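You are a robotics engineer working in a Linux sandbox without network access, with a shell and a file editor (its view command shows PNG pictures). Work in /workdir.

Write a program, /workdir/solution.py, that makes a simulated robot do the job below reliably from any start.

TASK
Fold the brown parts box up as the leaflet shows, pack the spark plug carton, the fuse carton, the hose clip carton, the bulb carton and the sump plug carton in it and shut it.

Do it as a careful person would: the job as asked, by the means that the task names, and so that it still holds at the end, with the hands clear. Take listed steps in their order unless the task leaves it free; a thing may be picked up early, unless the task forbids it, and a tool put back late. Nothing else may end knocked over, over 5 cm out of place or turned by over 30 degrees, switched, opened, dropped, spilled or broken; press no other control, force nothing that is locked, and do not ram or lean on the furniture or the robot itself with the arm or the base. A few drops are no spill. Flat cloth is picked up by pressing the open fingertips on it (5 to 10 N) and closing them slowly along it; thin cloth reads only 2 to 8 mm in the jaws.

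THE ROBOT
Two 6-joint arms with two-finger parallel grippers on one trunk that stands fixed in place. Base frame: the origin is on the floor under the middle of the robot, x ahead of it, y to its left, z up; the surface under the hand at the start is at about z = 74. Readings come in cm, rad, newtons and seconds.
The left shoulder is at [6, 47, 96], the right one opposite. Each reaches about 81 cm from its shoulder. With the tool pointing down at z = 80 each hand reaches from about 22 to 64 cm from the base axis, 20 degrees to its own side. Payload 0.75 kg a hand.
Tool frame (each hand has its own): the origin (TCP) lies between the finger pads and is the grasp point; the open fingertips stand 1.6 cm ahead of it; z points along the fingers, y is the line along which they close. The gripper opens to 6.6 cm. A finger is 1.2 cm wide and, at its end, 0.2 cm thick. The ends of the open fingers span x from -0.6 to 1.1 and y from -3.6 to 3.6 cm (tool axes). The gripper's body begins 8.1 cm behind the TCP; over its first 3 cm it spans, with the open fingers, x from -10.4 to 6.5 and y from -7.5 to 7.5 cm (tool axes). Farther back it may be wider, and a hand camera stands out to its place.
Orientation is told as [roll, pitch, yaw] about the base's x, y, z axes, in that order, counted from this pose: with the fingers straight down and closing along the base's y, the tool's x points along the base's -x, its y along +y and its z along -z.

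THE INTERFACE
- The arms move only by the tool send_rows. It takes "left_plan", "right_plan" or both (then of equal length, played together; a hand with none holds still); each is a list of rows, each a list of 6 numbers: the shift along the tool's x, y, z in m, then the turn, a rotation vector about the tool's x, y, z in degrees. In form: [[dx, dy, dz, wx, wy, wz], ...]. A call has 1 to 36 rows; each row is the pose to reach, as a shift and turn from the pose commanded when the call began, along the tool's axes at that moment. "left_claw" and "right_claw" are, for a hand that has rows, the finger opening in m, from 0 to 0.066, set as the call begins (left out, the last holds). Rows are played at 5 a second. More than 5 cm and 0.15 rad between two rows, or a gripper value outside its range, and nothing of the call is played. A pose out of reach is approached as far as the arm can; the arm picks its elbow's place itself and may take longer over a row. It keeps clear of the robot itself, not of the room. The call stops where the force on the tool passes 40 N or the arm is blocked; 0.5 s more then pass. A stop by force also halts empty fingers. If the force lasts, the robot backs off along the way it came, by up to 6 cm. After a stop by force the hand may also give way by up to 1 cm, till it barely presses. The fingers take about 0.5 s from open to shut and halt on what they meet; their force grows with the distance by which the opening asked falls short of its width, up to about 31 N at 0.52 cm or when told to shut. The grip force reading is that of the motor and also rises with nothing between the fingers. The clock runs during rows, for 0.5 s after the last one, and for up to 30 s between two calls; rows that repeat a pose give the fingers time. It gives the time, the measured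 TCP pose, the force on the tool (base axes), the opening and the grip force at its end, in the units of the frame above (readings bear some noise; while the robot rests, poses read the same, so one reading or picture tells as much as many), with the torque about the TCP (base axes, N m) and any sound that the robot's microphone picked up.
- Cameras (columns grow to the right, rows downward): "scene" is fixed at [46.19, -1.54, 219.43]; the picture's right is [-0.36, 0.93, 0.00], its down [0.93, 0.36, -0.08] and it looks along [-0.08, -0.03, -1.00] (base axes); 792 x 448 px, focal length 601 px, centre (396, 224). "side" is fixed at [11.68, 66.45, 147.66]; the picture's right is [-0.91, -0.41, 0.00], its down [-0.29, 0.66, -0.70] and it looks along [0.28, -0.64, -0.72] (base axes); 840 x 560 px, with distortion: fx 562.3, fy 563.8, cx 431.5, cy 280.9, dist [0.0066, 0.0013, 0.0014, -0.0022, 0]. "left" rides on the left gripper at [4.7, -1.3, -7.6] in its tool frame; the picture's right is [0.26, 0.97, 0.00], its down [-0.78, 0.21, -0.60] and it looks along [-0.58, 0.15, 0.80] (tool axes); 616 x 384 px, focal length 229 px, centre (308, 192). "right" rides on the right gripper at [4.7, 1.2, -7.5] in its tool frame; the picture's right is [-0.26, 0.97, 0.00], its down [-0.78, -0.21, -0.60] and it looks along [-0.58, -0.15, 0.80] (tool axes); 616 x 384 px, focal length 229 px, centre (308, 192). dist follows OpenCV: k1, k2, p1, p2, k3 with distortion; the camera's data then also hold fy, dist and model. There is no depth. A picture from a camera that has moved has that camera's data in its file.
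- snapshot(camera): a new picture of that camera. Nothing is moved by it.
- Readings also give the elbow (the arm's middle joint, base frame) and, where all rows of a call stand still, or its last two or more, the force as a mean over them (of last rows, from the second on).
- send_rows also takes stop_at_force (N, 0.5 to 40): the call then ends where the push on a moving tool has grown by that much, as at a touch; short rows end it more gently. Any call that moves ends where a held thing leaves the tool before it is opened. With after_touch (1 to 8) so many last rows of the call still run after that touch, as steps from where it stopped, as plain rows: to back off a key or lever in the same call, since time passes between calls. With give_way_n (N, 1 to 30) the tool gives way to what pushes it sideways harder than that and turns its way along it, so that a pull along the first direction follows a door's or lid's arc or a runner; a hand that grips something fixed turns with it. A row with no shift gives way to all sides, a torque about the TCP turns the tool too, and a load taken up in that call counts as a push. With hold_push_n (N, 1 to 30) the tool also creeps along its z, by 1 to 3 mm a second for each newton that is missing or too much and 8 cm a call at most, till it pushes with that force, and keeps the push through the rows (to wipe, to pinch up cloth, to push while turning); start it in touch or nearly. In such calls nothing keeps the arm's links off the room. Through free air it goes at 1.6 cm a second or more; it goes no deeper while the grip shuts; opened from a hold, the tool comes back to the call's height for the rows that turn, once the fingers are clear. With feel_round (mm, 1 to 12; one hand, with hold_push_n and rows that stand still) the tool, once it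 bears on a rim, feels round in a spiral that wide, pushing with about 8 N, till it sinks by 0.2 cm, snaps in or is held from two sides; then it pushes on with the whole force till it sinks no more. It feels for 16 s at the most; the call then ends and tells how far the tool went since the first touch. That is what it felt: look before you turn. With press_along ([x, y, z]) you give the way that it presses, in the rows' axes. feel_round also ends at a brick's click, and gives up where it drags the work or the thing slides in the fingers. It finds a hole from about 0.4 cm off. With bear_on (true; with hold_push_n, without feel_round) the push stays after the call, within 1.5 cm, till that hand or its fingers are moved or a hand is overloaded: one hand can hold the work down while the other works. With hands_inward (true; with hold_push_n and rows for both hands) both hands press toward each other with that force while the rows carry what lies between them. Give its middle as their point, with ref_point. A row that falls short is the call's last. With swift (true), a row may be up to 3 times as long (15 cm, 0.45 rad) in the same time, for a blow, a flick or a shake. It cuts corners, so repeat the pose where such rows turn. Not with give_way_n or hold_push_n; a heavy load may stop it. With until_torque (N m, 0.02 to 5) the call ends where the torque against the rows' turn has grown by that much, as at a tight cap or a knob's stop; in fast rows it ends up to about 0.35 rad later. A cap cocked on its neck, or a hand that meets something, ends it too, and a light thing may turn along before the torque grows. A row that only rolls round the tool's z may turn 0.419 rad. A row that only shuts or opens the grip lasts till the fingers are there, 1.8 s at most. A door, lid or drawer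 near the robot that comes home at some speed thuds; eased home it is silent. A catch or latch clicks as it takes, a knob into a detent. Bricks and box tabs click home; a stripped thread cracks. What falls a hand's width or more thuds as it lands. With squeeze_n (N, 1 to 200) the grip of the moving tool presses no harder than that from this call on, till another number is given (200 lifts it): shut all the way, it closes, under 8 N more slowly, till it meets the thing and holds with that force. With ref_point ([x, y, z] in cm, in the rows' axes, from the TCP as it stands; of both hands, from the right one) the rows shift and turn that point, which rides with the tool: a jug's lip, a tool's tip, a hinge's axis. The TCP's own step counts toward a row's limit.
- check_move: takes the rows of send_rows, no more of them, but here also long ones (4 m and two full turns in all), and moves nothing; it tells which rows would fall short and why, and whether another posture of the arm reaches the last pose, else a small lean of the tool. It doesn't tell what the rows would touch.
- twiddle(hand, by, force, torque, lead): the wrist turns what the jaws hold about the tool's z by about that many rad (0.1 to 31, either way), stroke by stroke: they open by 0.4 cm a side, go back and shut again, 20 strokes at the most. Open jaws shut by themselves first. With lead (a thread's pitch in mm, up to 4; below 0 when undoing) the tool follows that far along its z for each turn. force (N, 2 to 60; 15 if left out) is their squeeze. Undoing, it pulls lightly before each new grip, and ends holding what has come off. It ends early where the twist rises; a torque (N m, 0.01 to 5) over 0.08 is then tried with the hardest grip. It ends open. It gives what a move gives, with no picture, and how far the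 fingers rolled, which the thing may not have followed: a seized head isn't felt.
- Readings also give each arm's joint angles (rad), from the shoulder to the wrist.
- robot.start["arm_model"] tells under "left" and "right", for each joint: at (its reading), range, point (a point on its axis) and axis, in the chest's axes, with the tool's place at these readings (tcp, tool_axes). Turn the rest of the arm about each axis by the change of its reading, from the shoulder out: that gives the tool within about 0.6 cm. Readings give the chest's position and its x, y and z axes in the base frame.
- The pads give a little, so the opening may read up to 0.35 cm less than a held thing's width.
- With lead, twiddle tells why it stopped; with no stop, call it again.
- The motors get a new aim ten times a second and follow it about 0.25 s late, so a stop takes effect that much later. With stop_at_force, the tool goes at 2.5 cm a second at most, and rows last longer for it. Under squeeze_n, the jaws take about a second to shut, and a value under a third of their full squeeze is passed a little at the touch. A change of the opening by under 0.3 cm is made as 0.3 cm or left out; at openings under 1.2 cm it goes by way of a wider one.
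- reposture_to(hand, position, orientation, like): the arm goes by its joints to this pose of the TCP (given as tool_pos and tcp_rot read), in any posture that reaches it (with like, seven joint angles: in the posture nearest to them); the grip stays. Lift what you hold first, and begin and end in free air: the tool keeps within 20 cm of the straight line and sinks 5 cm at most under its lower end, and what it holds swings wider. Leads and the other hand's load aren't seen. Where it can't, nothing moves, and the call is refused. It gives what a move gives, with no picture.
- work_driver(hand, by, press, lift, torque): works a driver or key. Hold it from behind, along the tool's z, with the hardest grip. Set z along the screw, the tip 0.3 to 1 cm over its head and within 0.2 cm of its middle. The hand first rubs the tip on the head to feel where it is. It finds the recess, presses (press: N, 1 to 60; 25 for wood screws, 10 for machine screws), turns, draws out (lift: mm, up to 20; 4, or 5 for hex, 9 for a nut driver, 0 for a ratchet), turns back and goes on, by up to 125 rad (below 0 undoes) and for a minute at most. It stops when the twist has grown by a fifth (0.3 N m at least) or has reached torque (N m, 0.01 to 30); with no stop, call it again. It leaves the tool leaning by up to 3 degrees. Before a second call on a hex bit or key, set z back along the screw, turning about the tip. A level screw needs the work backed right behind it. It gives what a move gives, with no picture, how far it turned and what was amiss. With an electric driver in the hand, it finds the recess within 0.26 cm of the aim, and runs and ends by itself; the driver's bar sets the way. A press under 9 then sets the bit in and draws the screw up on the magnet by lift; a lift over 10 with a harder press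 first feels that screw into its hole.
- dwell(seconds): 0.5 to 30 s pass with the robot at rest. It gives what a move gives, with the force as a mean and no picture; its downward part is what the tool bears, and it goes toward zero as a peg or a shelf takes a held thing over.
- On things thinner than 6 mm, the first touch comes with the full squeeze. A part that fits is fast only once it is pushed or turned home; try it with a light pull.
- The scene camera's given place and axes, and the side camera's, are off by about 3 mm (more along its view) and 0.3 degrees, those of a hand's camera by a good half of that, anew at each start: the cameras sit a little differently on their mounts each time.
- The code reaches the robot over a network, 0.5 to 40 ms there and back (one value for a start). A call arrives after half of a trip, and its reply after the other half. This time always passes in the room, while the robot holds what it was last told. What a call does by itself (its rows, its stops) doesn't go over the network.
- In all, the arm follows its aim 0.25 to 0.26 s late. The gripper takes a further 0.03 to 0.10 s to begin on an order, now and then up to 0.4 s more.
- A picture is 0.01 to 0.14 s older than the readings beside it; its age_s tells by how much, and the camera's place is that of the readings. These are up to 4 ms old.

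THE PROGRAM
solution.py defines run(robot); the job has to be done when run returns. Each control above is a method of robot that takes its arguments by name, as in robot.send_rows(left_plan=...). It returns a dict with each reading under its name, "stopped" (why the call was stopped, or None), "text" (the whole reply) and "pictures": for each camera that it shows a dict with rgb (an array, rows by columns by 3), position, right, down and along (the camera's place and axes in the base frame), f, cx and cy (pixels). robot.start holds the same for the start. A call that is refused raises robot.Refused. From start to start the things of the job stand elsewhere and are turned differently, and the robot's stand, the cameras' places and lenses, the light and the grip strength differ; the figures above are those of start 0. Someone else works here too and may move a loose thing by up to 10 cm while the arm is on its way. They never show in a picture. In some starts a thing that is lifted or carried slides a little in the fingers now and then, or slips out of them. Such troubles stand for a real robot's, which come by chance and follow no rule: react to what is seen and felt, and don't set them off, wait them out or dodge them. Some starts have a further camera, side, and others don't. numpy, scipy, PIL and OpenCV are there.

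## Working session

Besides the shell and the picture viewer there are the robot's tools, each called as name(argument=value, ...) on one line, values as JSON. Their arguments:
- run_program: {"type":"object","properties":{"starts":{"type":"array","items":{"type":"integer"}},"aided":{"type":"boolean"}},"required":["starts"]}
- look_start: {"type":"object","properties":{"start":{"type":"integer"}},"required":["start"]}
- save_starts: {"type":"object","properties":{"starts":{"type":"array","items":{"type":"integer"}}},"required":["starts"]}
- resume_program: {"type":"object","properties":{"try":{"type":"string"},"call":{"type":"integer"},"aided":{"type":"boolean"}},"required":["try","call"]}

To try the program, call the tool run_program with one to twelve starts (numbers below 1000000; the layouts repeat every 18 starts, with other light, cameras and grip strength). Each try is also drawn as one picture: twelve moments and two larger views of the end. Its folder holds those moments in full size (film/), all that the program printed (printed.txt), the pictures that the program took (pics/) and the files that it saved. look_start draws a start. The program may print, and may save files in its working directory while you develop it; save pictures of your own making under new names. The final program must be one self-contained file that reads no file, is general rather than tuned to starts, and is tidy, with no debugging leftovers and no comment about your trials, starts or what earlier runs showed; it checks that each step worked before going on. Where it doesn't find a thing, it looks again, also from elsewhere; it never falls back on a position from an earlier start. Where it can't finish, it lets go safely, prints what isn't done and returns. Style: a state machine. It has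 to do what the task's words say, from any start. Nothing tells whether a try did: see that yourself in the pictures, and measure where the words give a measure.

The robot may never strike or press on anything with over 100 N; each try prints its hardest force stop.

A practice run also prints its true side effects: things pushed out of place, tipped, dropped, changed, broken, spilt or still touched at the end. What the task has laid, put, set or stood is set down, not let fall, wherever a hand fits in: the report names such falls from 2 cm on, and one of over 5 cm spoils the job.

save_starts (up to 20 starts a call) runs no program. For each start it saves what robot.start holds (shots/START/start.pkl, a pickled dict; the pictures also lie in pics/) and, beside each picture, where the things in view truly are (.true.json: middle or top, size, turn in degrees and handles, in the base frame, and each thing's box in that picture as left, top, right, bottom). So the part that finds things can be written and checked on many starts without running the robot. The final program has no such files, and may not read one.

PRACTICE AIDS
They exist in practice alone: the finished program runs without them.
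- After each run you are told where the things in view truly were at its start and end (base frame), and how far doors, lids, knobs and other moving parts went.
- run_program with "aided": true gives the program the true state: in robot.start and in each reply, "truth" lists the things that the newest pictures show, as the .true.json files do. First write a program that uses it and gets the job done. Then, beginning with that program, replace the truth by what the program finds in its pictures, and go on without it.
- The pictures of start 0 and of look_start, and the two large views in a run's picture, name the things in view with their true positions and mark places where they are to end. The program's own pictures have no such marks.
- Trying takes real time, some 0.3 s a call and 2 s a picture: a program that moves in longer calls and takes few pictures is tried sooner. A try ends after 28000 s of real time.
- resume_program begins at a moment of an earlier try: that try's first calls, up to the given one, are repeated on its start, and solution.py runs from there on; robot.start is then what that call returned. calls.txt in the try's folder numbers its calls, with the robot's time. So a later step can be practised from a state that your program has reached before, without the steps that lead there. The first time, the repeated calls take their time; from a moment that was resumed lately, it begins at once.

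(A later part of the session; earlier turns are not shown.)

View /workdir/dev/v.png

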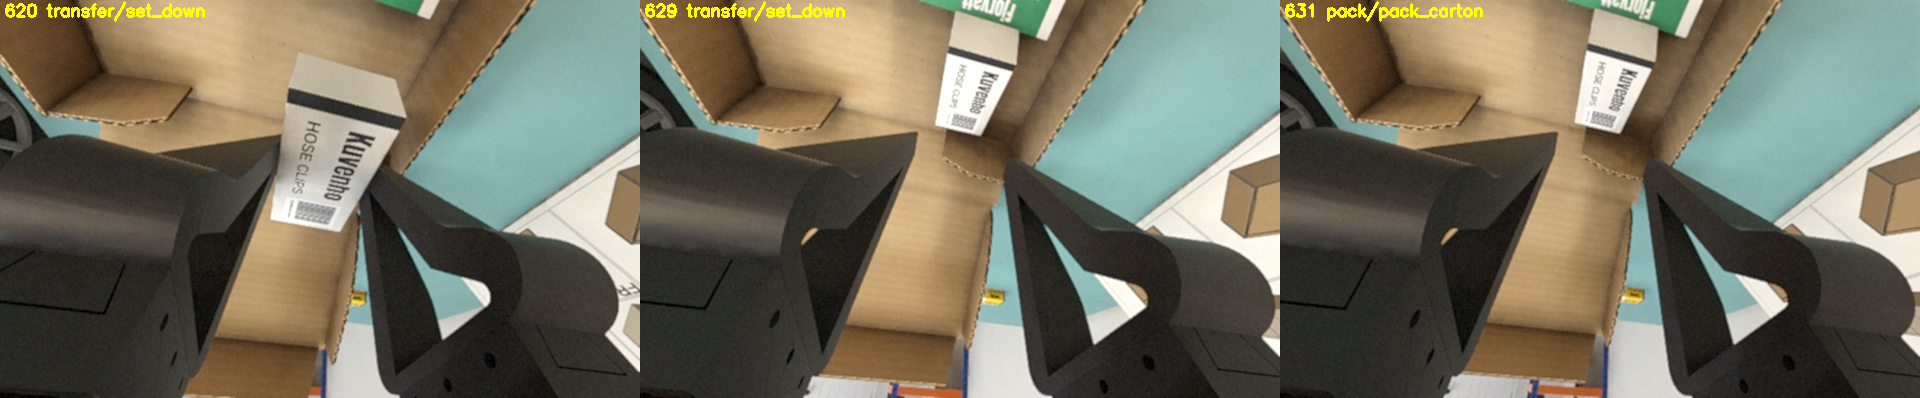

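```bash
cd /workdir; wc -l src/*.py; cat src/a_geometry.py src/b_vision.py
```

```text
   87 src/a_geometry.py
  457 src/b_vision.py
  277 src/c_motion.py
  279 src/d_workplace.py
  218 src/e_cartons.py
  359 src/f_folding.py
  186 src/g_job.py
 1863 total
"""Fold the parts box, pack the five cartons and shut the lid.

Lengths are in cm, forces in N, hinge and tool angles in degrees, joint angles in rad.
"""
import copy
import math
import re
from collections import Counter, namedtuple
from enum import Enum
from functools import partial
from itertools import product

import cv2
import numpy as np
from scipy.optimize import least_squares
from scipy.spatial import cKDTree
from scipy.spatial.transform import Rotation

TABLE = 74.0
HANDS = ('left', 'right')
X, Y, Z = np.eye(3)


class Trouble(Exception):
    """A step did not work out; it may be tried again."""


# ---------------------------------------------------------------- geometry

Pose = namedtuple('Pose', 'p R')


def vec(*values):
    return np.array(values, float)


def unit(v):
    return v / (np.linalg.norm(v, axis=-1, keepdims=True) + 1e-12)


def dot(a, b):
    return (a * b).sum(-1)


def cos(degrees):
    return math.cos(math.radians(degrees))


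def sin(degrees):
    return math.sin(math.radians(degrees))


def wrap(rad):
    return (rad + math.pi) % (2 * math.pi) - math.pi


def rot(rotvec):
    """Rotation matrix of a rotation vector in rad."""
    return cv2.Rodrigues(np.asarray(rotvec, float))[0]


def rotvec(R):
    return Rotation.from_matrix(R).as_rotvec()


def turn_between(a, b):
    return math.acos(np.clip((np.trace(a.T @ b) - 1) / 2, -1, 1))


def frame(z, x):
    """Right-handed axes with the given z, and x as near to the given one as can be."""
    z = unit(z)
    x = unit(x - z * (z @ x))
    return np.column_stack([x, np.cross(z, x), z])


def lean(degrees, toward):
    """Direction of fingers that point down while the gripper's body leans toward a side."""
    return -Z * cos(degrees) - unit(toward) * sin(degrees)


def grid(*spans, step):
    """Points that fill a block, given its (low, high) span along each axis."""
    axes = [np.linspace(low, high, int((high - low) / step) + 2) for low, high in spans]
    return np.stack(np.meshgrid(*axes), -1).reshape(-1, len(spans))


# ---------------------------------------------------------------- pictures

class Picture:
    """A camera picture, the place it was taken from, and its pixels sorted by colour."""

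    def __init__(self, data, pose=None, slack=(0.15, 0.4)):
        self.data = data
        axes = np.column_stack([data['right'], data['down'], data['along']])
        self.pose = pose or Pose(vec(*data['position']), Rotation.from_matrix(axes).as_matrix())
        self.slack = slack  # how far off that place may be, in cm and degrees
        rgb = cv2.GaussianBlur(data['rgb'].astype(np.float32), (0, 0), 0.6)
        self.red_over_blue = rgb[..., 0] - rgb[..., 2]
        self.warmth = self.red_over_blue / (rgb.sum(2) + 40)
        self.light = np.log(rgb.mean(2) + 8)
        red, green, blue = np.moveaxis(np.log(rgb + 8), 2, 0)
        u, v = red - green, blue - green
        table = (u < -0.17) & (u > -0.7) & (abs(v + 0.2 * (u + 0.35)) < 0.13)
        card = (u > 0.07) & (u < 0.45) & (v < -0.14) & (v > -0.7) & (v < -0.9 * u)
        usual = np.median(self.light[table | card]) if (table | card).any() else 5.0
        black = (self.light < usual - 0.6) & (abs(u) < 0.28) & (abs(v) < 0.28)
        hand = cv2.morphologyEx(black.astype(np.uint8), cv2.MORPH_OPEN, np.ones((7, 7)))
        masks = {'table': table & (hand == 0), 'card': card & (hand == 0),
                 'clear': cv2.dilate(hand, np.ones((7, 7))) == 0,
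                 'green': (u < -0.3) & (v < -0.18), 'red': (u > 0.55) & (v > -0.35),
                 'yellow': (v < -0.75) & (u < 0.38), 'blue': (v > 0.3) & (u < -0.2),
                 'white': (abs(u) < 0.12) & (abs(v) < 0.13) & (self.light > usual + 0.1)}
        broad_card = cv2.morphologyEx(masks['card'].astype(np.uint8), cv2.MORPH_OPEN, np.ones((5, 5)))
        masks['ground'] = cv2.dilate(broad_card | masks['table'], disc(0.5))
        self.mask = {name: mask.astype(np.float32) for name, mask in masks.items()}

    def project(self, points):
        seen = (points - self.pose.p) @ self.pose.R
        depth = np.maximum(seen[..., 2], 0.5)
        x, y = seen[..., 0] / depth, seen[..., 1] / depth
        data = self.data
        if 'dist' in data:
            k1, k2, p1, p2, k3 = data['dist']
            r = x * x + y * y
            gain = 1 + r * (k1 + r * (k2 + r * k3))
            x, y = (x * gain + 2 * p1 * x * y + p2 * (r + 2 * x * x),
                    y * gain + p1 * (r + 2 * y * y) + 2 * p2 * x * y)
        pixels = np.stack([x * data['f'] + data['cx'], y * data.get('fy', data['f']) + data['cy']], -1)
        return np.where(seen[..., 2:] > 1.5, pixels - 0.5, -1e3)

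    def sample(self, image, pixels):
        """Values of an image, or of a named mask, at a two-dimensional array of pixels."""
        image = self.mask[image] if isinstance(image, str) else image
        return cv2.remap(image, pixels.astype(np.float32), None, cv2.INTER_LINEAR)

    def from_above(self, image, height=0.0):
        """The picture laid out on the map of the table."""
        return self.sample(image, self.project(MAP_POINTS + Z * height))

    def edges(self, pixels, normals, reach):
        """Offsets along the normals, and there the steps from card to table and in brightness."""
        offsets = np.arange(-reach - 4, reach + 4.1, 0.5)
        line = pixels[:, None] + normals[:, None] * offsets[:, None]

        def profile(image):
            values = self.sample(image, line)
            return lambda shift: values[:, 8 + shift:len(offsets) - 8 + shift]

        warmth, colour, light, clear = map(profile, (self.warmth, self.red_over_blue, self.light, 'clear'))
        to_table = (warmth(-6) > 0.09) & (np.minimum(warmth(4), warmth(7)) < -0.035)
        return (offsets[8:-8], to_table * (colour(-2) - colour(2)) / 16,
                abs(light(-2) - light(2)) * (clear(0) > 0.99) / 0.16)


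MAP_CELL = 0.5
MAP_X, MAP_Y = np.arange(0, 90, MAP_CELL), np.arange(-80, 80, MAP_CELL)
MAP_POINTS = np.stack(np.broadcast_arrays(MAP_X[:, None], MAP_Y, TABLE), -1)


def map_index(points):
    cells = np.round((points[..., :2] - [MAP_X[0], MAP_Y[0]]) / MAP_CELL).astype(int)
    return cells[..., 0].clip(0, len(MAP_X) - 1), cells[..., 1].clip(0, len(MAP_Y) - 1)


def disc(radius):
    size = 2 * round(radius / MAP_CELL) + 1
    return cv2.getStructuringElement(cv2.MORPH_ELLIPSE, (size, size))


def around(point, radius):
    return np.linalg.norm(MAP_POINTS[..., :2] - point[:2], axis=2) < radius


def bench_maps(picture):
    """Maps of the bench top in front of the leaflet, and of the leaflet that leans at its far edge."""
    table = cv2.morphologyEx((picture.from_above('table') > 0.5).astype(np.uint8), cv2.MORPH_OPEN, disc(1.5))
    outlines, _ = cv2.findContours(table, cv2.RETR_EXTERNAL, cv2.CHAIN_APPROX_SIMPLE)
    pieces = [outline for outline in outlines if cv2.contourArea(outline) * MAP_CELL ** 2 > 150]
    if not pieces:
        raise Trouble('the bench top is not in view')
    top = cv2.fillConvexPoly(np.zeros_like(table), cv2.convexHull(np.vstack(pieces)), 1)
    paper = (picture.from_above('white') > 0.5) & (MAP_X > 52)[:, None] & (abs(MAP_Y) < 46)
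    leaflet = cv2.morphologyEx(paper.astype(np.uint8), cv2.MORPH_CLOSE, disc(0.5))
    _, labels, sizes, _ = cv2.connectedComponentsWithStats(leaflet)
    large = np.flatnonzero(sizes[1:, cv2.CC_STAT_AREA] * MAP_CELL ** 2 > 60) + 1
    leaflet = np.maximum.accumulate(np.isin(labels, large), 0)
    return (top > 0) & ~leaflet, leaflet


def fingertip_pixels(pictures, expected):
    """Where the open fingers' tip corners show in a hand camera's pictures."""
    light = np.max([picture.light for picture in pictures], 0)
    found = []
    for side, pixel in zip((-1, 1), expected):
        patch = cv2.getRectSubPix(light, (33, 33), tuple(map(float, pixel)))
        patch = np.exp(cv2.resize(patch, (165, 165), interpolation=cv2.INTER_CUBIC))
        finger, ground = np.percentile(patch, (6, 65))
        rows, columns = np.nonzero(patch < finger + 0.4 * (ground - finger))
        tip = np.argmax(-side * 0.5 * columns - 0.87 * rows)
        found.append(pixel + (vec(columns[tip], rows[tip]) - 82) / 5)
    return np.array(found)


# ---------------------------------------------------------------- the box

CARD = 0.3
Panel = namedtuple('Panel', 'parent pivot axis outline')


def blank_panels():
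    """The flat blank in the box frame: x along the front wall, y from the front toward the lid."""
    def mirrored(corners):
        return [(-x, y) for x, y in reversed(corners)]

    def panel(parent, pivot, axis, corners):
        return Panel(parent, vec(*pivot, CARD / 2), axis, np.array(corners))

    panels = {}
    for name, parent, hinge, corners in (
            ('floor', None, 0, [(10.17, -7.42), (10.17, 7.42)]),
            ('front', 'floor', -7.42, [(10.2, -12.72), (10.2, -7.42)]),
            ('top', 'front', -12.72, [(9.85, -13.4), (9.85, -12.72)]),
            ('inner', 'top', -13.4, [(9.62, -18.57), (9.85, -13.4)]),
            ('back', 'floor', 7.42, [(10.2, 7.42), (10.2, 12.69)]),
            ('lid', 'back', 12.69, [(9.75, 12.69), (9.75, 26.49)]),
            ('flap', 'lid', 26.49, [(9.2, 26.49), (8.05, 31.0)])):
        panels[name] = panel(parent, (0, hinge), np.sign(hinge) * X, corners + mirrored(corners))
    wall = [(10.17, -7.09), (15.48, -7.09), (15.48, 7.09), (10.17, 7.09)]
    ear = [(10.48, 7.09), (15.27, 7.09), (15.27, 11.15), (14.25, 13.08), (10.48, 13.08)]
    front_ear = [(x, -y) for x, y in reversed(ear)]
    wing = [(9.69, 13.25), (10.64, 13.5), (11.3, 13.95), (12.19, 14.85), (13.3, 16.5),
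            (14.2, 18.2), (14.2, 24.15), (9.69, 25.95)]
    for side in (1, -1):
        for part, parent, pivot, axis, corners in (
                ('side', 'floor', (side * 10.17, 0), -side * Y, wall),
                ('front ear', sided('side', side), (0, -7.09), -X, front_ear),
                ('back ear', sided('side', side), (0, 7.09), X, ear),
                ('wing', 'lid', (side * 9.69, 0), -side * Y, wing)):
            panels[sided(part, side)] = panel(parent, pivot, axis, corners if side > 0 else mirrored(corners))
    return panels


def sided(part, side):
    return ('near ' if side > 0 else 'far ') + part


def carried_by(hinge, name):
    return name is not None and (name == hinge or carried_by(hinge, PANELS[name].parent))


def rim_samples():
    """Points along the rims of both faces: panel, point, direction, face, and whether it is a cut."""
    samples = []
    for number, (name, panel) in enumerate(PANELS.items()):
        hinges = [each for other, each in PANELS.items() if name in (other, each.parent) and each.parent]
        for a, b in zip(panel.outline, np.roll(panel.outline, -1, 0)):
            count = int(np.linalg.norm(b - a) / 0.5)
            for x, y in (a + (b - a) * (k + 0.5) / count for k in range(count)):
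                cut = all(abs(np.cross(vec(x, y, 0) - each.pivot, each.axis)[2]) > 0.01 for each in hinges)
                if not (name == 'inner' and y < -18.5 and 3.6 < abs(x) < 7.6):  # the tabs stand out there
                    samples += [(number, (x, y, CARD * (0.5 + 0.35 * face)), (*unit(b - a), 0), face, cut)
                                for face in (-1, 1)]
    return [np.array(column) for column in zip(*samples)]


def half_planes(outline):
    along = unit(np.roll(outline, -1, 0) - outline)
    out = np.column_stack([along[:, 1], -along[:, 0]])
    return np.resize(np.column_stack([out, -dot(out, outline)]), (8, 3))


PANELS = blank_panels()
HINGES = list(PANELS)[1:]
CARRIES = np.array([[carried_by(hinge, name) for hinge in HINGES] for name in PANELS])
RIM_PANEL, RIM_POINT, RIM_ALONG, RIM_FACE, RIM_CUT = rim_samples()
BOUNDS = np.array([half_planes(panel.outline) for panel in PANELS.values()])
Contour = namedtuple('Contour', 'panel point pixel normal free')


class Box:
    """Where the box lies and how far its hinges are folded.

    The box frame is mirrored if need be, so that its x always points to the robot.
    """

    def __init__(self, centre, yaw):
        self.centre, self.yaw = centre, yaw
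        self.mirror = -1 if math.cos(yaw) > 0 else 1
        self.angle = dict.fromkeys(HINGES, 0.0)

    @property
    def axes(self):
        return rot(Z * self.yaw) * [self.mirror, 1, 1]

    def world(self, points):
        return self.centre + np.asarray(points, float) @ self.axes.T

    def local(self, points):
        return (points - self.centre) @ self.axes

    def frames(self):
        """Turns and shifts that take each panel from the flat blank into the room."""
        frames = {'floor': (self.axes, self.centre)}
        for name in HINGES:
            panel = PANELS[name]
            (R, t), fold = frames[panel.parent], rot(panel.axis * math.radians(self.angle[name]))
            frames[name] = R @ fold, t + R @ (panel.pivot - fold @ panel.pivot)
        return [np.array(column) for column in zip(*frames.values())]

    def surface(self):
        """Points all over the card."""
        flat = grid((-15.4, 15.4), (-18.5, 30.9), step=0.4)
        within = (BOUNDS @ np.column_stack([flat, np.ones(len(flat))]).T).max(1) <= 0
        flat = np.column_stack([flat, np.full(len(flat), CARD / 2)])
        return np.vstack([flat[inside] @ R.T + t for inside, R, t in zip(within, *self.frames())])

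    def shadow(self, eye):
        """The panels' outlines as they fall on the table when seen from a point."""
        for panel, R, t in zip(PANELS.values(), *self.frames()):
            rays = np.insert(panel.outline, 2, CARD / 2, 1) @ R.T + t - eye
            yield eye + rays * (TABLE - eye[2]) / rays[:, 2:]

    def contour(self, picture):
        """The rims that show against the room (free) or against card well behind them."""
        (R, t), eye = self.frames(), picture.pose.p
        point = np.einsum('nij,nj->ni', R[RIM_PANEL], RIM_POINT) + t[RIM_PANEL]
        along, face = np.einsum('nij,nj->ni', R[RIM_PANEL], RIM_ALONG), R[RIM_PANEL, :, 2]
        out, face, view = np.cross(along, face) * self.mirror, face * RIM_FACE[:, None], unit(eye - point)
        across = unit(np.cross(along, view))
        across *= np.sign(dot(across, face + out))[:, None]
        face_seen, cut_seen = dot(view, face) > 0, dot(view, out) > 0
        cut_width = CARD * dot(view, out) * picture.data['f'] / np.linalg.norm(eye - point, axis=1)
        ridge = face_seen & RIM_CUT & (cut_width > 2.5) & (point[:, 2] > TABLE + 1)
        shown = (ridge | (face_seen != cut_seen)) & (picture.sample('clear', picture.project(point)[None])[0] > 0)
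        panel, point, along, across, ridge = (each[shown] for each in (RIM_PANEL, point, along, across, ridge))
        origin = np.einsum('pji,pj->pi', R, eye - t)[:, None]

        def depth_behind(targets):
            rays = (targets - eye) @ R
            with np.errstate(all='ignore'):
                ratio = (CARD / 2 - origin[..., 2]) / rays[..., 2]
                spot = origin + rays * ratio[..., None]
                spot[..., 2] = 1
                hit = (ratio > 0) & ((spot @ BOUNDS.transpose(0, 2, 1)).max(2) <= 0)
            hit[panel, np.arange(len(panel))] = False
            return (np.where(hit, ratio, np.inf).min(0) - 1) * np.linalg.norm(targets - eye, axis=1)

        behind = np.minimum(depth_behind(point + 0.2 * across), depth_behind(point + 0.38 * across))
        keep = (depth_behind(point) > -0.6) & ((behind > 1.2) | ridge)
        pixel = picture.project(point)
        normal = unit(picture.project(point + 0.05 * along) - pixel)[:, ::-1] * [1, -1]
        normal *= np.sign(dot(normal, picture.project(point + 0.05 * across) - pixel))[:, None]
        return Contour(panel[keep], point[keep], pixel[keep], normal[keep], (np.isinf(behind) & ~ridge)[keep])

    def search(self, picture, yaws):
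        """Find the box anywhere on the table, by its silhouette at its present folds."""
        seen = picture.from_above('card') - picture.from_above('table')
        outlines = [points[:, :2] - self.centre[:2] for points in self.shadow(picture.pose.p)]
        radius, best = 72, (0,)
        seen = np.pad(seen, radius)
        allowed = (abs(MAP_X - 42) < 22)[:, None] & (abs(MAP_Y) < 32)
        for yaw in yaws:
            shape = np.zeros((2 * radius + 1,) * 2, np.float32)
            for outline in outlines:
                cells = outline @ rot(Z * (yaw - self.yaw))[:2, :2].T / MAP_CELL + radius
                cv2.fillConvexPoly(shape, np.round(cells[:, ::-1]).astype(np.int32), 1)
            shape = 2 * shape - cv2.dilate(shape, disc(3))
            score = cv2.matchTemplate(seen, shape, cv2.TM_CCORR) * allowed / abs(shape).sum()
            best = max(best, (score.max(), yaw, score.argmax()))
        if best[0] < 0.45:
            return False
        self.centre, self.yaw = MAP_POINTS.reshape(-1, 3)[best[2]].copy(), best[1]
        return True

    def evidence(self, pictures):
        """How well the pictures bear out the present pose and folds, in rim samples."""
        total = 0.0
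        for picture in pictures:
            rim = self.contour(picture)
            if len(rim.pixel):
                _, to_table, shade = picture.edges(rim.pixel, rim.normal, 1.5)
                inside = picture.sample('table', (rim.pixel - 3 * rim.normal)[None])[0]
                outside = picture.sample('card', (rim.pixel + 3 * rim.normal)[None])[0]
                edge = np.maximum(to_table, shade).max(1).clip(0, 1)
                total += np.sum(edge - 0.4 - inside - 0.6 * outside * rim.free)
        return total

    def scan(self, pictures, hinge, low, high):
        """Find a hinge's angle within a range; tell by how much it beats any rival angle."""
        angles = np.arange(low, high + 1, 3.0)
        guess, scores = self.angle[hinge], []
        for self.angle[hinge] in angles:
            scores.append(self.evidence(pictures) - 0.02 * abs(self.angle[hinge] - guess))
        self.angle[hinge] = best = angles[np.argmax(scores)]
        return max(scores) - np.max(scores, where=abs(angles - best) > 14, initial=min(scores))

    def fit(self, pictures, loose=(), ignore=(), shift=(0.6, 2.0), reaches=(12, 8, 5, 4, 3)):
        """Refine pose, folds and the cameras' places on the rims; tell the share of rims matched.

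        The loose hinges may turn freely; what the ignored ones carry is left out.
        """
        leeway = np.concatenate(
            [[shift[0], shift[0], math.radians(shift[1])],
             [math.radians(8 if hinge in loose else 1.5 if self.angle[hinge] else 0.05) for hinge in HINGES]]
            + [np.repeat([each.slack[0], math.radians(each.slack[1])], 3) for each in pictures])
        used = ~CARRIES[:, [HINGES.index(hinge) for hinge in ignore]].any(1)
        moved, first = np.zeros(len(leeway)), 3 + len(HINGES)
        for reach in reaches:
            rows, errors, weights, count = [np.zeros((0, len(leeway)))], [[]], [[]], 0
            for k, picture in enumerate(pictures):
                rim = self.contour(picture)
                rim = Contour(*(column[used[rim.panel]] for column in rim))
                if len(rim.pixel):
                    error, weight = rim_offsets(picture, rim, reach)
                    own, camera = self.slopes(picture, rim)
                    rows.append(np.zeros((len(error), len(leeway))))
                    rows[-1][:, :first], rows[-1][:, first + 6 * k:first + 6 * k + 6] = own, camera
                    errors.append(error)
                    weights.append(weight)
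                    count += len(error)
            slope, error, weight = np.vstack(rows), np.concatenate(errors), np.concatenate(weights)
            step, scale = np.zeros(len(leeway)), max(0.7, reach / 6)
            for _ in range(4):
                trust = weight / (scale ** 2 + (error - slope @ step) ** 2) / 4
                step = np.linalg.solve(slope.T @ (slope * trust[:, None]) + np.diag(leeway ** -2),
                                       slope.T @ (trust * error) - moved / leeway ** 2)
            moved += step
            self.centre, self.yaw = self.centre + vec(*step[:2], 0), self.yaw + step[2]
            for hinge, change in zip(HINGES, np.degrees(step[3:first])):
                self.angle[hinge] += change if hinge in loose or self.angle[hinge] else 0
            for picture, change in zip(pictures, step[first:].reshape(-1, 6)):
                picture.pose = Pose(picture.pose.p + change[:3], rot(change[3:]) @ picture.pose.R)
        return np.sum((weight > 0) & (abs(error - slope @ step) < 1.5)) / (count + 20)

    def slopes(self, picture, rim):
        """How each rim sample moves across its edge with pose and folds, and with the camera."""
        pull = np.stack([dot(picture.project(rim.point + 0.01 * axis) - rim.pixel, rim.normal) / 0.01
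                         for axis in (X, Y, Z)], 1)
        R, t = self.frames()
        columns = [pull[:, 0], pull[:, 1], np.cross(rim.point - self.centre, pull)[:, 2]]
        for k, hinge in enumerate(HINGES):
            pivot, axis = R[k + 1] @ PANELS[hinge].pivot + t[k + 1], R[k + 1] @ PANELS[hinge].axis
            columns.append(np.cross(rim.point - pivot, pull) @ axis * self.mirror * CARRIES[rim.panel, k])
        return np.column_stack(columns), -np.hstack([pull, np.cross(rim.point - picture.pose.p, pull)])


def rim_offsets(picture, rim, reach):
    """How far, in pixels, the picture's edges lie from the model's rims, and their weights."""
    offsets, to_table, shade = picture.edges(rim.pixel, rim.normal, reach)
    edge = np.where(rim.free[:, None], to_table, shade * (reach <= 5))
    peaks = (edge > 0.5) & (edge >= np.roll(edge, 1, 1)) & (edge >= np.roll(edge, -1, 1))
    best = np.argmax(peaks * np.sqrt(abs(edge)) * np.exp(-(offsets / reach) ** 2), 1)[:, None]
    around = np.take_along_axis(edge, (best + np.arange(-2, 3)).clip(0, len(offsets) - 1), 1).clip(0) ** 2
    error = offsets[best[:, 0]] + 0.5 * (around @ np.arange(-2, 3)) / (around.sum(1) + 1e-9)
    return error, peaks.any(1) * np.where(rim.free, 1.0, 0.3)


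# ---------------------------------------------------------------- the cartons

CARTONS = {'spark plug': ('green', (9.0, 2.3, 2.3)), 'fuse': ('red', (7.0, 2.8, 2.0)),
           'hose clip': ('white', (6.5, 3.4, 2.4)), 'bulb': ('yellow', (6.0, 3.4, 2.2)),
           'sump plug': ('blue', (5.5, 4.0, 2.2))}


def cuboid_edges():
    """Points along a cube's edges, with the normals of the two faces that meet there."""
    samples = [(a * np.roll(Y, k) + b * np.roll(Z, k) + along * np.roll(X, k), a * np.roll(Y, k), b * np.roll(Z, k))
               for k in range(3) for a in (-1, 1) for b in (-1, 1) for along in np.linspace(-0.8, 0.8, 7)]
    return [np.array(column) for column in zip(*samples)]


EDGE_POINT, EDGE_FACE_A, EDGE_FACE_B = cuboid_edges()


class Carton:
    """One carton: size is along the axes of its pose, length first and height last."""

    def __init__(self, name):
        self.name, self.colour, self.size = name, CARTONS[name][0], vec(*CARTONS[name][1])
        self.pose = None

    def points(self, pose=None):
        pose = pose or self.pose
        return pose.p + grid(*zip(-self.size / 2, self.size / 2), step=0.4) @ pose.R.T

    def outline_match(self, picture, centres, axes, margin):
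        """For many poses, the share of the silhouette with ground outside it and none inside."""
        eye = np.einsum('nji,nj->ni', axes, picture.pose.p - centres)[:, None]
        point = EDGE_POINT * self.size / 2
        on_outline = dot(eye - point, EDGE_FACE_A) * dot(eye - point, EDGE_FACE_B) < 0
        across = unit(np.cross(np.cross(EDGE_FACE_A, EDGE_FACE_B), eye - point))
        across *= margin * np.sign(dot(across, EDGE_FACE_A + EDGE_FACE_B))[..., None]
        outside, inside = (picture.project(centres[:, None] + each @ axes.transpose(0, 2, 1))
                           for each in (point + across, point - across))
        seen = on_outline * picture.sample('clear', outside)
        contrast = picture.sample('ground', outside) - picture.sample('ground', inside)
        return dot(contrast, seen) / np.maximum(seen.sum(1), 0.8 * on_outline.sum(1))

    def fit(self, picture, pose, shift, turn, normal=Z):
        """The best pose within a shift and a turn in the plane across a normal, and its match."""
        plane = frame(normal, pose.R[:, 0])
        pixel = np.linalg.norm(pose.p - picture.pose.p) / picture.data['f']
        while True:
            steps = grid((-1, 1), (-1, 1), (-1, 1), step=0.3) * [shift, shift, math.radians(turn)]
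            centres = pose.p + steps[:, :2] @ plane[:, :2].T
            axes = Rotation.from_rotvec(steps[:, 2:] * normal).as_matrix() @ pose.R
            margin = max(0.17, 1.3 * pixel, 0.35 * shift)
            match = sum(self.outline_match(picture, centres, axes, margin * k) for k in (0.7, 1.4)) / 2
            near_best = np.flatnonzero(match > match.max() - 0.01)
            best = near_best[np.argmin(np.linalg.norm(steps[near_best] - steps[near_best].mean(0), axis=1))]
            pose = Pose(centres[best], axes[best])
            if shift < 0.25:
                return pose, match[best] * self.colour_match(picture, pose)
            shift, turn = shift * 0.4, turn * 0.4

    def colour_match(self, picture, pose):
        pixels = picture.project(pose.p + (self.points(pose) - pose.p) * 0.8)[None]
        share = {colour: picture.sample(colour, pixels).mean() for colour, _ in CARTONS.values()}
        own = share.pop(self.colour)
        share.pop('white', None)
        return float(np.clip(own / 0.15 - sum(share.values()) / 0.1, 0, 1))

    def search(self, picture, where):
        """Find the carton, lying on any of its long faces, in a part of the map."""
        colour = cv2.blur(picture.from_above(self.colour, 2), (5, 5))
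        ground = cv2.blur(picture.from_above('table', 2) + picture.from_above('card', 2), (25, 25))
        promise = colour * ground * where
        flat, found = vec(*CARTONS[self.name][1]), [(0.0, self.size, None)]
        for _ in range(4):
            spot = MAP_POINTS.reshape(-1, 3)[promise.argmax()]
            if promise.max() < 0.08 or max(match for match, _, _ in found) > 0.75:
                break
            promise *= np.linalg.norm(MAP_POINTS - spot, axis=2) > 5
            for self.size, doubt in ((flat, 0), (flat[[0, 2, 1]], 0.12)):
                for yaw in (0, 60, 120):
                    guess = Pose(spot + Z * self.size[2] / 2, rot(Z * math.radians(yaw)))
                    pose, match = self.fit(picture, guess, 2.2, 35)
                    found.append((match - doubt, self.size, pose))
        match, size, pose = max(found, key=lambda each: each[0])
        self.size, self.pose = (size, pose) if match > 0.45 else (found[0][1], self.pose)
        return match > 0.45
```

```bash
cd /workdir; cat src/c_motion.py
```

```text
# ---------------------------------------------------------------- the arms

OPEN = 6.6
FINGERTIP = vec(0.25, 0, 1.6)
FINGERTIP_CORNERS = np.array([(0.85, -OPEN / 2, 1.6), (0.85, OPEN / 2, 1.6)])
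TOOL_DOWN = np.diag([-1.0, 1.0, -1.0])
LINKS = np.array([(0, 0, 0), (5.955, 0, 30), (0, 0, 30), (0, 0, 0), (0, 0, 0), (0, 0, 19.97)])
JOINT_RANGE = np.array([(-3.05, 3.05), (-1.81, 1.22), (0.04, 3.1), (-3.05, 3.05), (-1.83, 2.19), (-3.05, 3.05)])
STIFFNESS = vec(43, 265, 227, 30, 80, 20)  # N m / rad
SAG = vec(0, 0.00185, 0.0015, 0.01, 0.0035, 0)  # rad per N m of the arm's own weight
FRICTION = vec(0.0045, 0.002, 0.007, 0.003, 0.0025, 0.003)  # rad by which a joint trails its aim
FRICTION_GAIN = vec(0, 0.001, 0, 0, 0, 0)

Plan = namedtuple('Plan', 'arm rows claw push learn')


def gripper_points(gap):
    """Points on the gripper in its tool frame: rail, both cameras, wrist and fingers."""
    blocks = (((-1.5, 2), (-7.5, 7.5), (-10, -7.2)), ((2, 6.8), (-2.6, 2.6), (-10, -7.2)),
              ((-11.2, -6.5), (-2.2, 2.2), (-13.3, -9)), ((-3, 3), (-3, 3), (-22, -10)))
    fingers = [(0.25 + across * min(0.6 + 0.32 * up, 2.7),
                side * (gap / 2 + 0.07 * up + outer * min(0.2 + 0.43 * up, 2.4)), 1.6 - up)
               for up in np.arange(0, 8.9, 0.55) for across in (-1, 0, 1) for side in (-1, 1) for outer in (0, 1)]
    return np.vstack([grid(*block, step=1.5) for block in blocks] + [fingers])


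class Arm:
    """One arm: its kinematics, its calibration, and aims that make up for its soft joints."""

    def __init__(self, name, reply):
        self.name, self.side = name, 1 if name == 'left' else -1
        self.shoulder = vec(6, 47 * self.side, 96)
        self.joint_axes = np.array([-self.side * Z, Y, Y, -self.side * Z, Y, -self.side * Z])
        self.offset = np.zeros(6)  # true joint angles less the readings
        self.mount = np.zeros(6)  # shift and turn of the camera on the tool
        self.read(reply)
        self.restart()

    def read(self, reply):
        turn = Rotation.from_euler('xyz', reply[self.name + '_tcp_rot']).as_matrix()
        self.reading = Pose(vec(*reply[self.name + '_tool_pos']), turn @ TOOL_DOWN)
        self.q = np.delete(reply[self.name + '_joint angles'], 2)
        implied = self.inverse(self.reading)
        if implied is not None and abs(implied - self.q).max() < 0.004:
            self.q = (self.q + implied) / 2
        self.force = vec(*reply[self.name + '_ft_force'])
        self.gap = reply[self.name + '_finger_gap']

    def restart(self):
        """Take the place where the arm stands as its aim, as the robot does after a stop."""
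        self.wanted, self.goal = self.q, self.pose
        self.sent = self.q + self.lag(self.q, 0)
        self.bias, self.heading, self.push = np.zeros(6), np.zeros(6), np.zeros(3)

    def chain(self, q):
        """The tool's pose, and each joint's axis and a point on it."""
        p, R, axes, pivots = self.shoulder, np.eye(3), [], []
        for angle, axis, link in zip(q, self.joint_axes, LINKS):
            axes.append(R @ axis)
            pivots.append(p)
            R = R @ rot(axis * angle)
            p = p + R @ link
        return Pose(p, R), np.array(axes), np.array(pivots)

    def forward(self, q):
        return self.chain(q)[0]

    @property
    def pose(self):
        return self.forward(self.q + self.offset)

    def wrist(self, pose):
        return pose.p - pose.R @ LINKS[5] - self.shoulder

    def inverse(self, pose):
        wrist, upper, lower = self.wrist(pose), np.linalg.norm(LINKS[1]), LINKS[2, 2]
        bend = (wrist @ wrist - upper ** 2 - lower ** 2) / (2 * upper * lower)
        if abs(bend) > 1:
            return None
        bend, crook = math.acos(bend), math.atan2(LINKS[1, 0], LINKS[1, 2])
        swing = math.atan2(wrist[1], wrist[0])
        tip = (math.atan2(math.hypot(*wrist[:2]), wrist[2]) - crook
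               - math.atan2(lower * math.sin(bend), upper + lower * math.cos(bend)))
        M = (rot(Z * swing) @ rot(Y * (tip + bend + crook))).T @ pose.R
        return vec(swing, tip, bend + crook, math.atan2(M[1, 2], M[0, 2]), math.acos(np.clip(M[2, 2], -1, 1)),
                   math.atan2(M[2, 1], -M[2, 0])) * self.joint_axes.sum(1)

    def reaches(self, pose, margin=0.0):
        q = self.inverse(pose)
        return q is not None and (abs(q - self.offset - JOINT_RANGE.mean(1)) < np.ptp(JOINT_RANGE, 1) / 2 - margin).all()

    def solve(self, pose):
        """Joint readings at which the tool truly has a pose."""
        if not self.reaches(pose):
            raise Trouble(f'the {self.name} arm cannot reach {np.round(pose.p).tolist()}')
        return self.inverse(pose) - self.offset

    def raised(self, pose, height):
        """A pose lifted by a height, and drawn toward the shoulder if it would be too far."""
        wrist = self.wrist(pose) + Z * height
        excess = max(0, math.hypot(*wrist[:2]) - math.sqrt(58 ** 2 - wrist[2] ** 2))
        return Pose(pose.p + Z * height - unit(wrist * [1, 1, 0]) * excess, pose.R)

    def lag(self, q, heading):
        """How far the joints stay behind their aims, by weight and by friction."""
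        (p, R), axes, pivots = self.chain(q)
        load = np.zeros(6)
        for mass, centre, joints in ((1.2, pivots[2], 2), (0.9, pivots[3], 3), (0.9, p - R @ [1, 0, 12], 6)):
            load[:joints] += mass * 0.098 * np.cross(axes[:joints], centre - pivots[:joints])[:, 2]
        return SAG * load + heading * (FRICTION + FRICTION_GAIN * abs(load))

    def aim(self, q, push):
        """Joint aims that bring the arm to q and let its fingertips push with a force there."""
        self.heading = np.clip(self.heading + (q - self.wanted) / 0.002, -1, 1)
        self.wanted = q
        (p, R), axes, pivots = self.chain(q)
        torque = np.cross(axes, p + R @ FINGERTIP - pivots) @ push / 100
        return q + self.lag(q, self.heading) + self.bias + torque / STIFFNESS

    def line(self, poses, step=1.0, turn=0.1, rest=0, claw=None, push=None, learn=False):
        """Plan straight moves through poses, so many cm and rad a row, then some rows of rest."""
        rows, a = [], self.goal
        for b in poses:
            count = math.ceil(max(1, np.linalg.norm(b.p - a.p) / step, turn_between(a.R, b.R) / turn))
            whole = rotvec(a.R.T @ b.R)
            for share in np.arange(1, count + 1) / count:
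                rows.append(self.solve(Pose(a.p + (b.p - a.p) * share, a.R @ rot(whole * share))))
            a = b
        self.goal = a
        return Plan(self, rows + rows[-1:] * rest, claw, push, learn)

    def swing(self, pose, rest=0, claw=None):
        """Plan a move through free air in which all joints turn evenly."""
        way = self.solve(pose) - self.wanted
        poses = [self.forward(self.wanted + way * k / 8) for k in range(9)]
        count = math.ceil(8 * max(max(np.linalg.norm(a.p - b.p) / 3.5, turn_between(a.R, b.R) / 0.125, 0.1)
                                  for a, b in zip(poses, poses[1:])))
        self.goal, self.bias = pose, np.zeros(6)
        rows = [self.wanted + way * min(1, k / count) for k in range(1, count + rest + 1)]
        return Plan(self, rows, claw, np.zeros(3), False)

    def camera(self, on_tool, q):
        """The camera's true pose, from its told pose in the tool frame and the joint readings."""
        p, R = self.forward(q + self.offset)
        return Pose(p + R @ (on_tool.p + self.mount[:3]), R @ rot(self.mount[3:]) @ on_tool.R)


class Rig:
    """Plays the arms' plans on the robot and takes its pictures."""

    def __init__(self, robot):
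        self.robot = robot
        self.arms = [Arm(name, robot.start) for name in HANDS]
        self.scene_pose = None
        self.carrying = None  # the arm that holds a carton, and the pose in which it took it

    def take(self, reply):
        for arm in self.arms:
            arm.read(reply)
        return reply

    def dwell(self, seconds):
        self.take(self.robot.dwell(seconds=seconds))

    def reposture(self, arm, position):
        """Go to a place with the fingers down; afterwards the arm's aim is known exactly."""
        q = arm.inverse(Pose(position, TOOL_DOWN))
        self.take(self.robot.reposture_to(hand=arm.name, position=position.tolist(), orientation=[0, 0, 0],
                                          like=np.insert(q, 2, 0).tolist()))
        arm.restart()
        arm.sent = q

    def play(self, *plans, **options):
        count = max(len(plan.rows) for plan in plans)
        before = {plan.arm: plan.arm.q for plan in plans}
        aims = []
        for arm, rows, _, push, _ in plans:
            change = 0 if push is None else push - arm.push
            aims.append([arm.sent] + [arm.aim(rows[min(k, len(rows) - 1)], arm.push + change * min(1, (k + 1) / min(count, 3)))
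                                      for k in range(count)])
            arm.push = arm.push + change
        rows = self.subdivide(list(before), np.array(aims).swapaxes(0, 1))
        options.update({plan.arm.name + '_claw': plan.claw / 100 for plan in plans if plan.claw is not None})
        while rows:
            rows = rows[self.send(list(before), rows[:36], options):]
        for arm in (plan.arm for plan in plans if plan.learn):
            trailing = (abs(arm.q - before[arm]) > 0.004) & (abs(arm.heading) > 0.9)
            arm.bias += 0.8 * (arm.wanted - arm.q) * trailing

    @staticmethod
    def subdivide(arms, aims):
        """Rows of joint aims, with rows put in where a step is longer than the robot takes."""
        rows = []
        for a, b in zip(aims, aims[1:]):
            for count in range(1, 40):
                between = [a + (b - a) * k / count for k in range(count + 1)]
                poses = [[arm.forward(row[k]) for row in between] for k, arm in enumerate(arms)]
                if all(np.linalg.norm(m.p - n.p) < 4.5 and turn_between(m.R, n.R) < 0.14
                       for each in poses for m, n in zip(each, each[1:])):
                    break
            rows += between[1:]
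        return rows

    def send(self, arms, rows, options):
        """Send rows of joint aims as one call; tell how many of them are done with."""
        plans = {}
        for k, arm in enumerate(arms):
            p, R = arm.forward(arm.sent)
            plans[arm.name + '_plan'] = [[*(R.T @ (pose.p - p) / 100).tolist(), *np.degrees(rotvec(R.T @ pose.R)).tolist()]
                                         for pose in (arm.forward(row[k]) for row in rows)]
        reply = self.take(self.robot.send_rows(**plans, **options))
        for k, arm in enumerate(arms):
            arm.sent = rows[-1][k]
        if not reply['stopped']:
            return len(rows)
        lost_hold = 'left the tool' in reply['text']
        if self.carrying or not lost_hold:
            for arm in self.arms:
                arm.restart()
            raise Trouble(reply['stopped'])
        aims = np.array([arm.sent for arm in self.arms])
        for arm in self.arms:
            arm.sent = arm.q + arm.lag(arm.q, 0)
        done = int(re.search(r'in row (\d+)', reply['text'])[1])
        aims[[self.arms.index(arm) for arm in arms]] = rows[min(done, len(rows)) - 1]
        self.send(self.arms, self.subdivide(self.arms, np.array([[arm.sent for arm in self.arms], aims]))[:36], {})
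        return done

    def settle(self, arm, tolerance):
        """Shift the aims until the arm's readings meet its goal."""
        for _ in range(3):
            if np.linalg.norm(arm.pose.p - arm.goal.p) < tolerance:
                return
            short = arm.wanted - arm.q
            behind = short * arm.heading > 0
            beyond = ~behind & (abs(short) > 0.0012)
            arm.bias += short * (behind + 0.7 * beyond)
            arm.heading = np.where(beyond, np.sign(short), arm.heading)
            self.play(Plan(arm, [arm.wanted] * 2, None, None, False))

    def hand_picture(self, arm):
        picture = Picture(self.robot.snapshot(camera=arm.name)['pictures'][arm.name])
        (p, R), (eye, axes) = arm.reading, picture.pose
        picture.on_tool = Pose(R.T @ (eye - p), R.T @ axes)
        picture.pose = arm.camera(picture.on_tool, arm.q)
        picture.slack = (0.5, 1.2) if np.linalg.norm(arm.push) > 3 else (0.15, 0.4)
        return picture

    def scene_picture(self):
        return Picture(self.robot.snapshot(camera='scene')['pictures']['scene'], self.scene_pose, (0.03, 0.03))

    def calibrate(self, sightings):
        """Fit joint offsets and camera mounts to each arm's sightings of the blank.

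        Gives the shift and the turn about the origin's vertical by which the blank was misplaced.
        """
        def errors(values):
            shift, turn = vec(*values[24:26], 0), rot(Z * values[26])
            parts = [values / np.concatenate([np.repeat([0.03, 0.2, 0.004], [6, 3, 3])] * 2 + [[0.7, 0.7, 0.007]])]
            for arm, own, (views, tips) in zip(self.arms, values[:24].reshape(2, 12), sightings):
                arm.offset, arm.mount = own[:6], own[6:]
                for q, picture in views:
                    p, R = arm.camera(picture.on_tool, q)
                    parts += [(p - turn @ picture.pose.p - shift) / 0.08, rotvec(R @ (turn @ picture.pose.R).T) / 0.004]
                lens = copy.copy(picture)
                lens.pose = Pose(picture.on_tool.p + own[6:9], rot(own[9:]) @ picture.on_tool.R)
                parts.append((lens.project(FINGERTIP_CORNERS) - tips).ravel() / 0.8)
            return np.concatenate(parts)

        values = least_squares(errors, np.zeros(27), loss='soft_l1', f_scale=2, x_scale='jac').x
        if np.median(abs(errors(values))) > 1.5:
            raise Trouble('the hand cameras disagree about the blank')
        for arm in self.arms:
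            arm.goal = arm.forward(arm.wanted + arm.offset)
        return vec(*values[24:26], 0), values[26]
```

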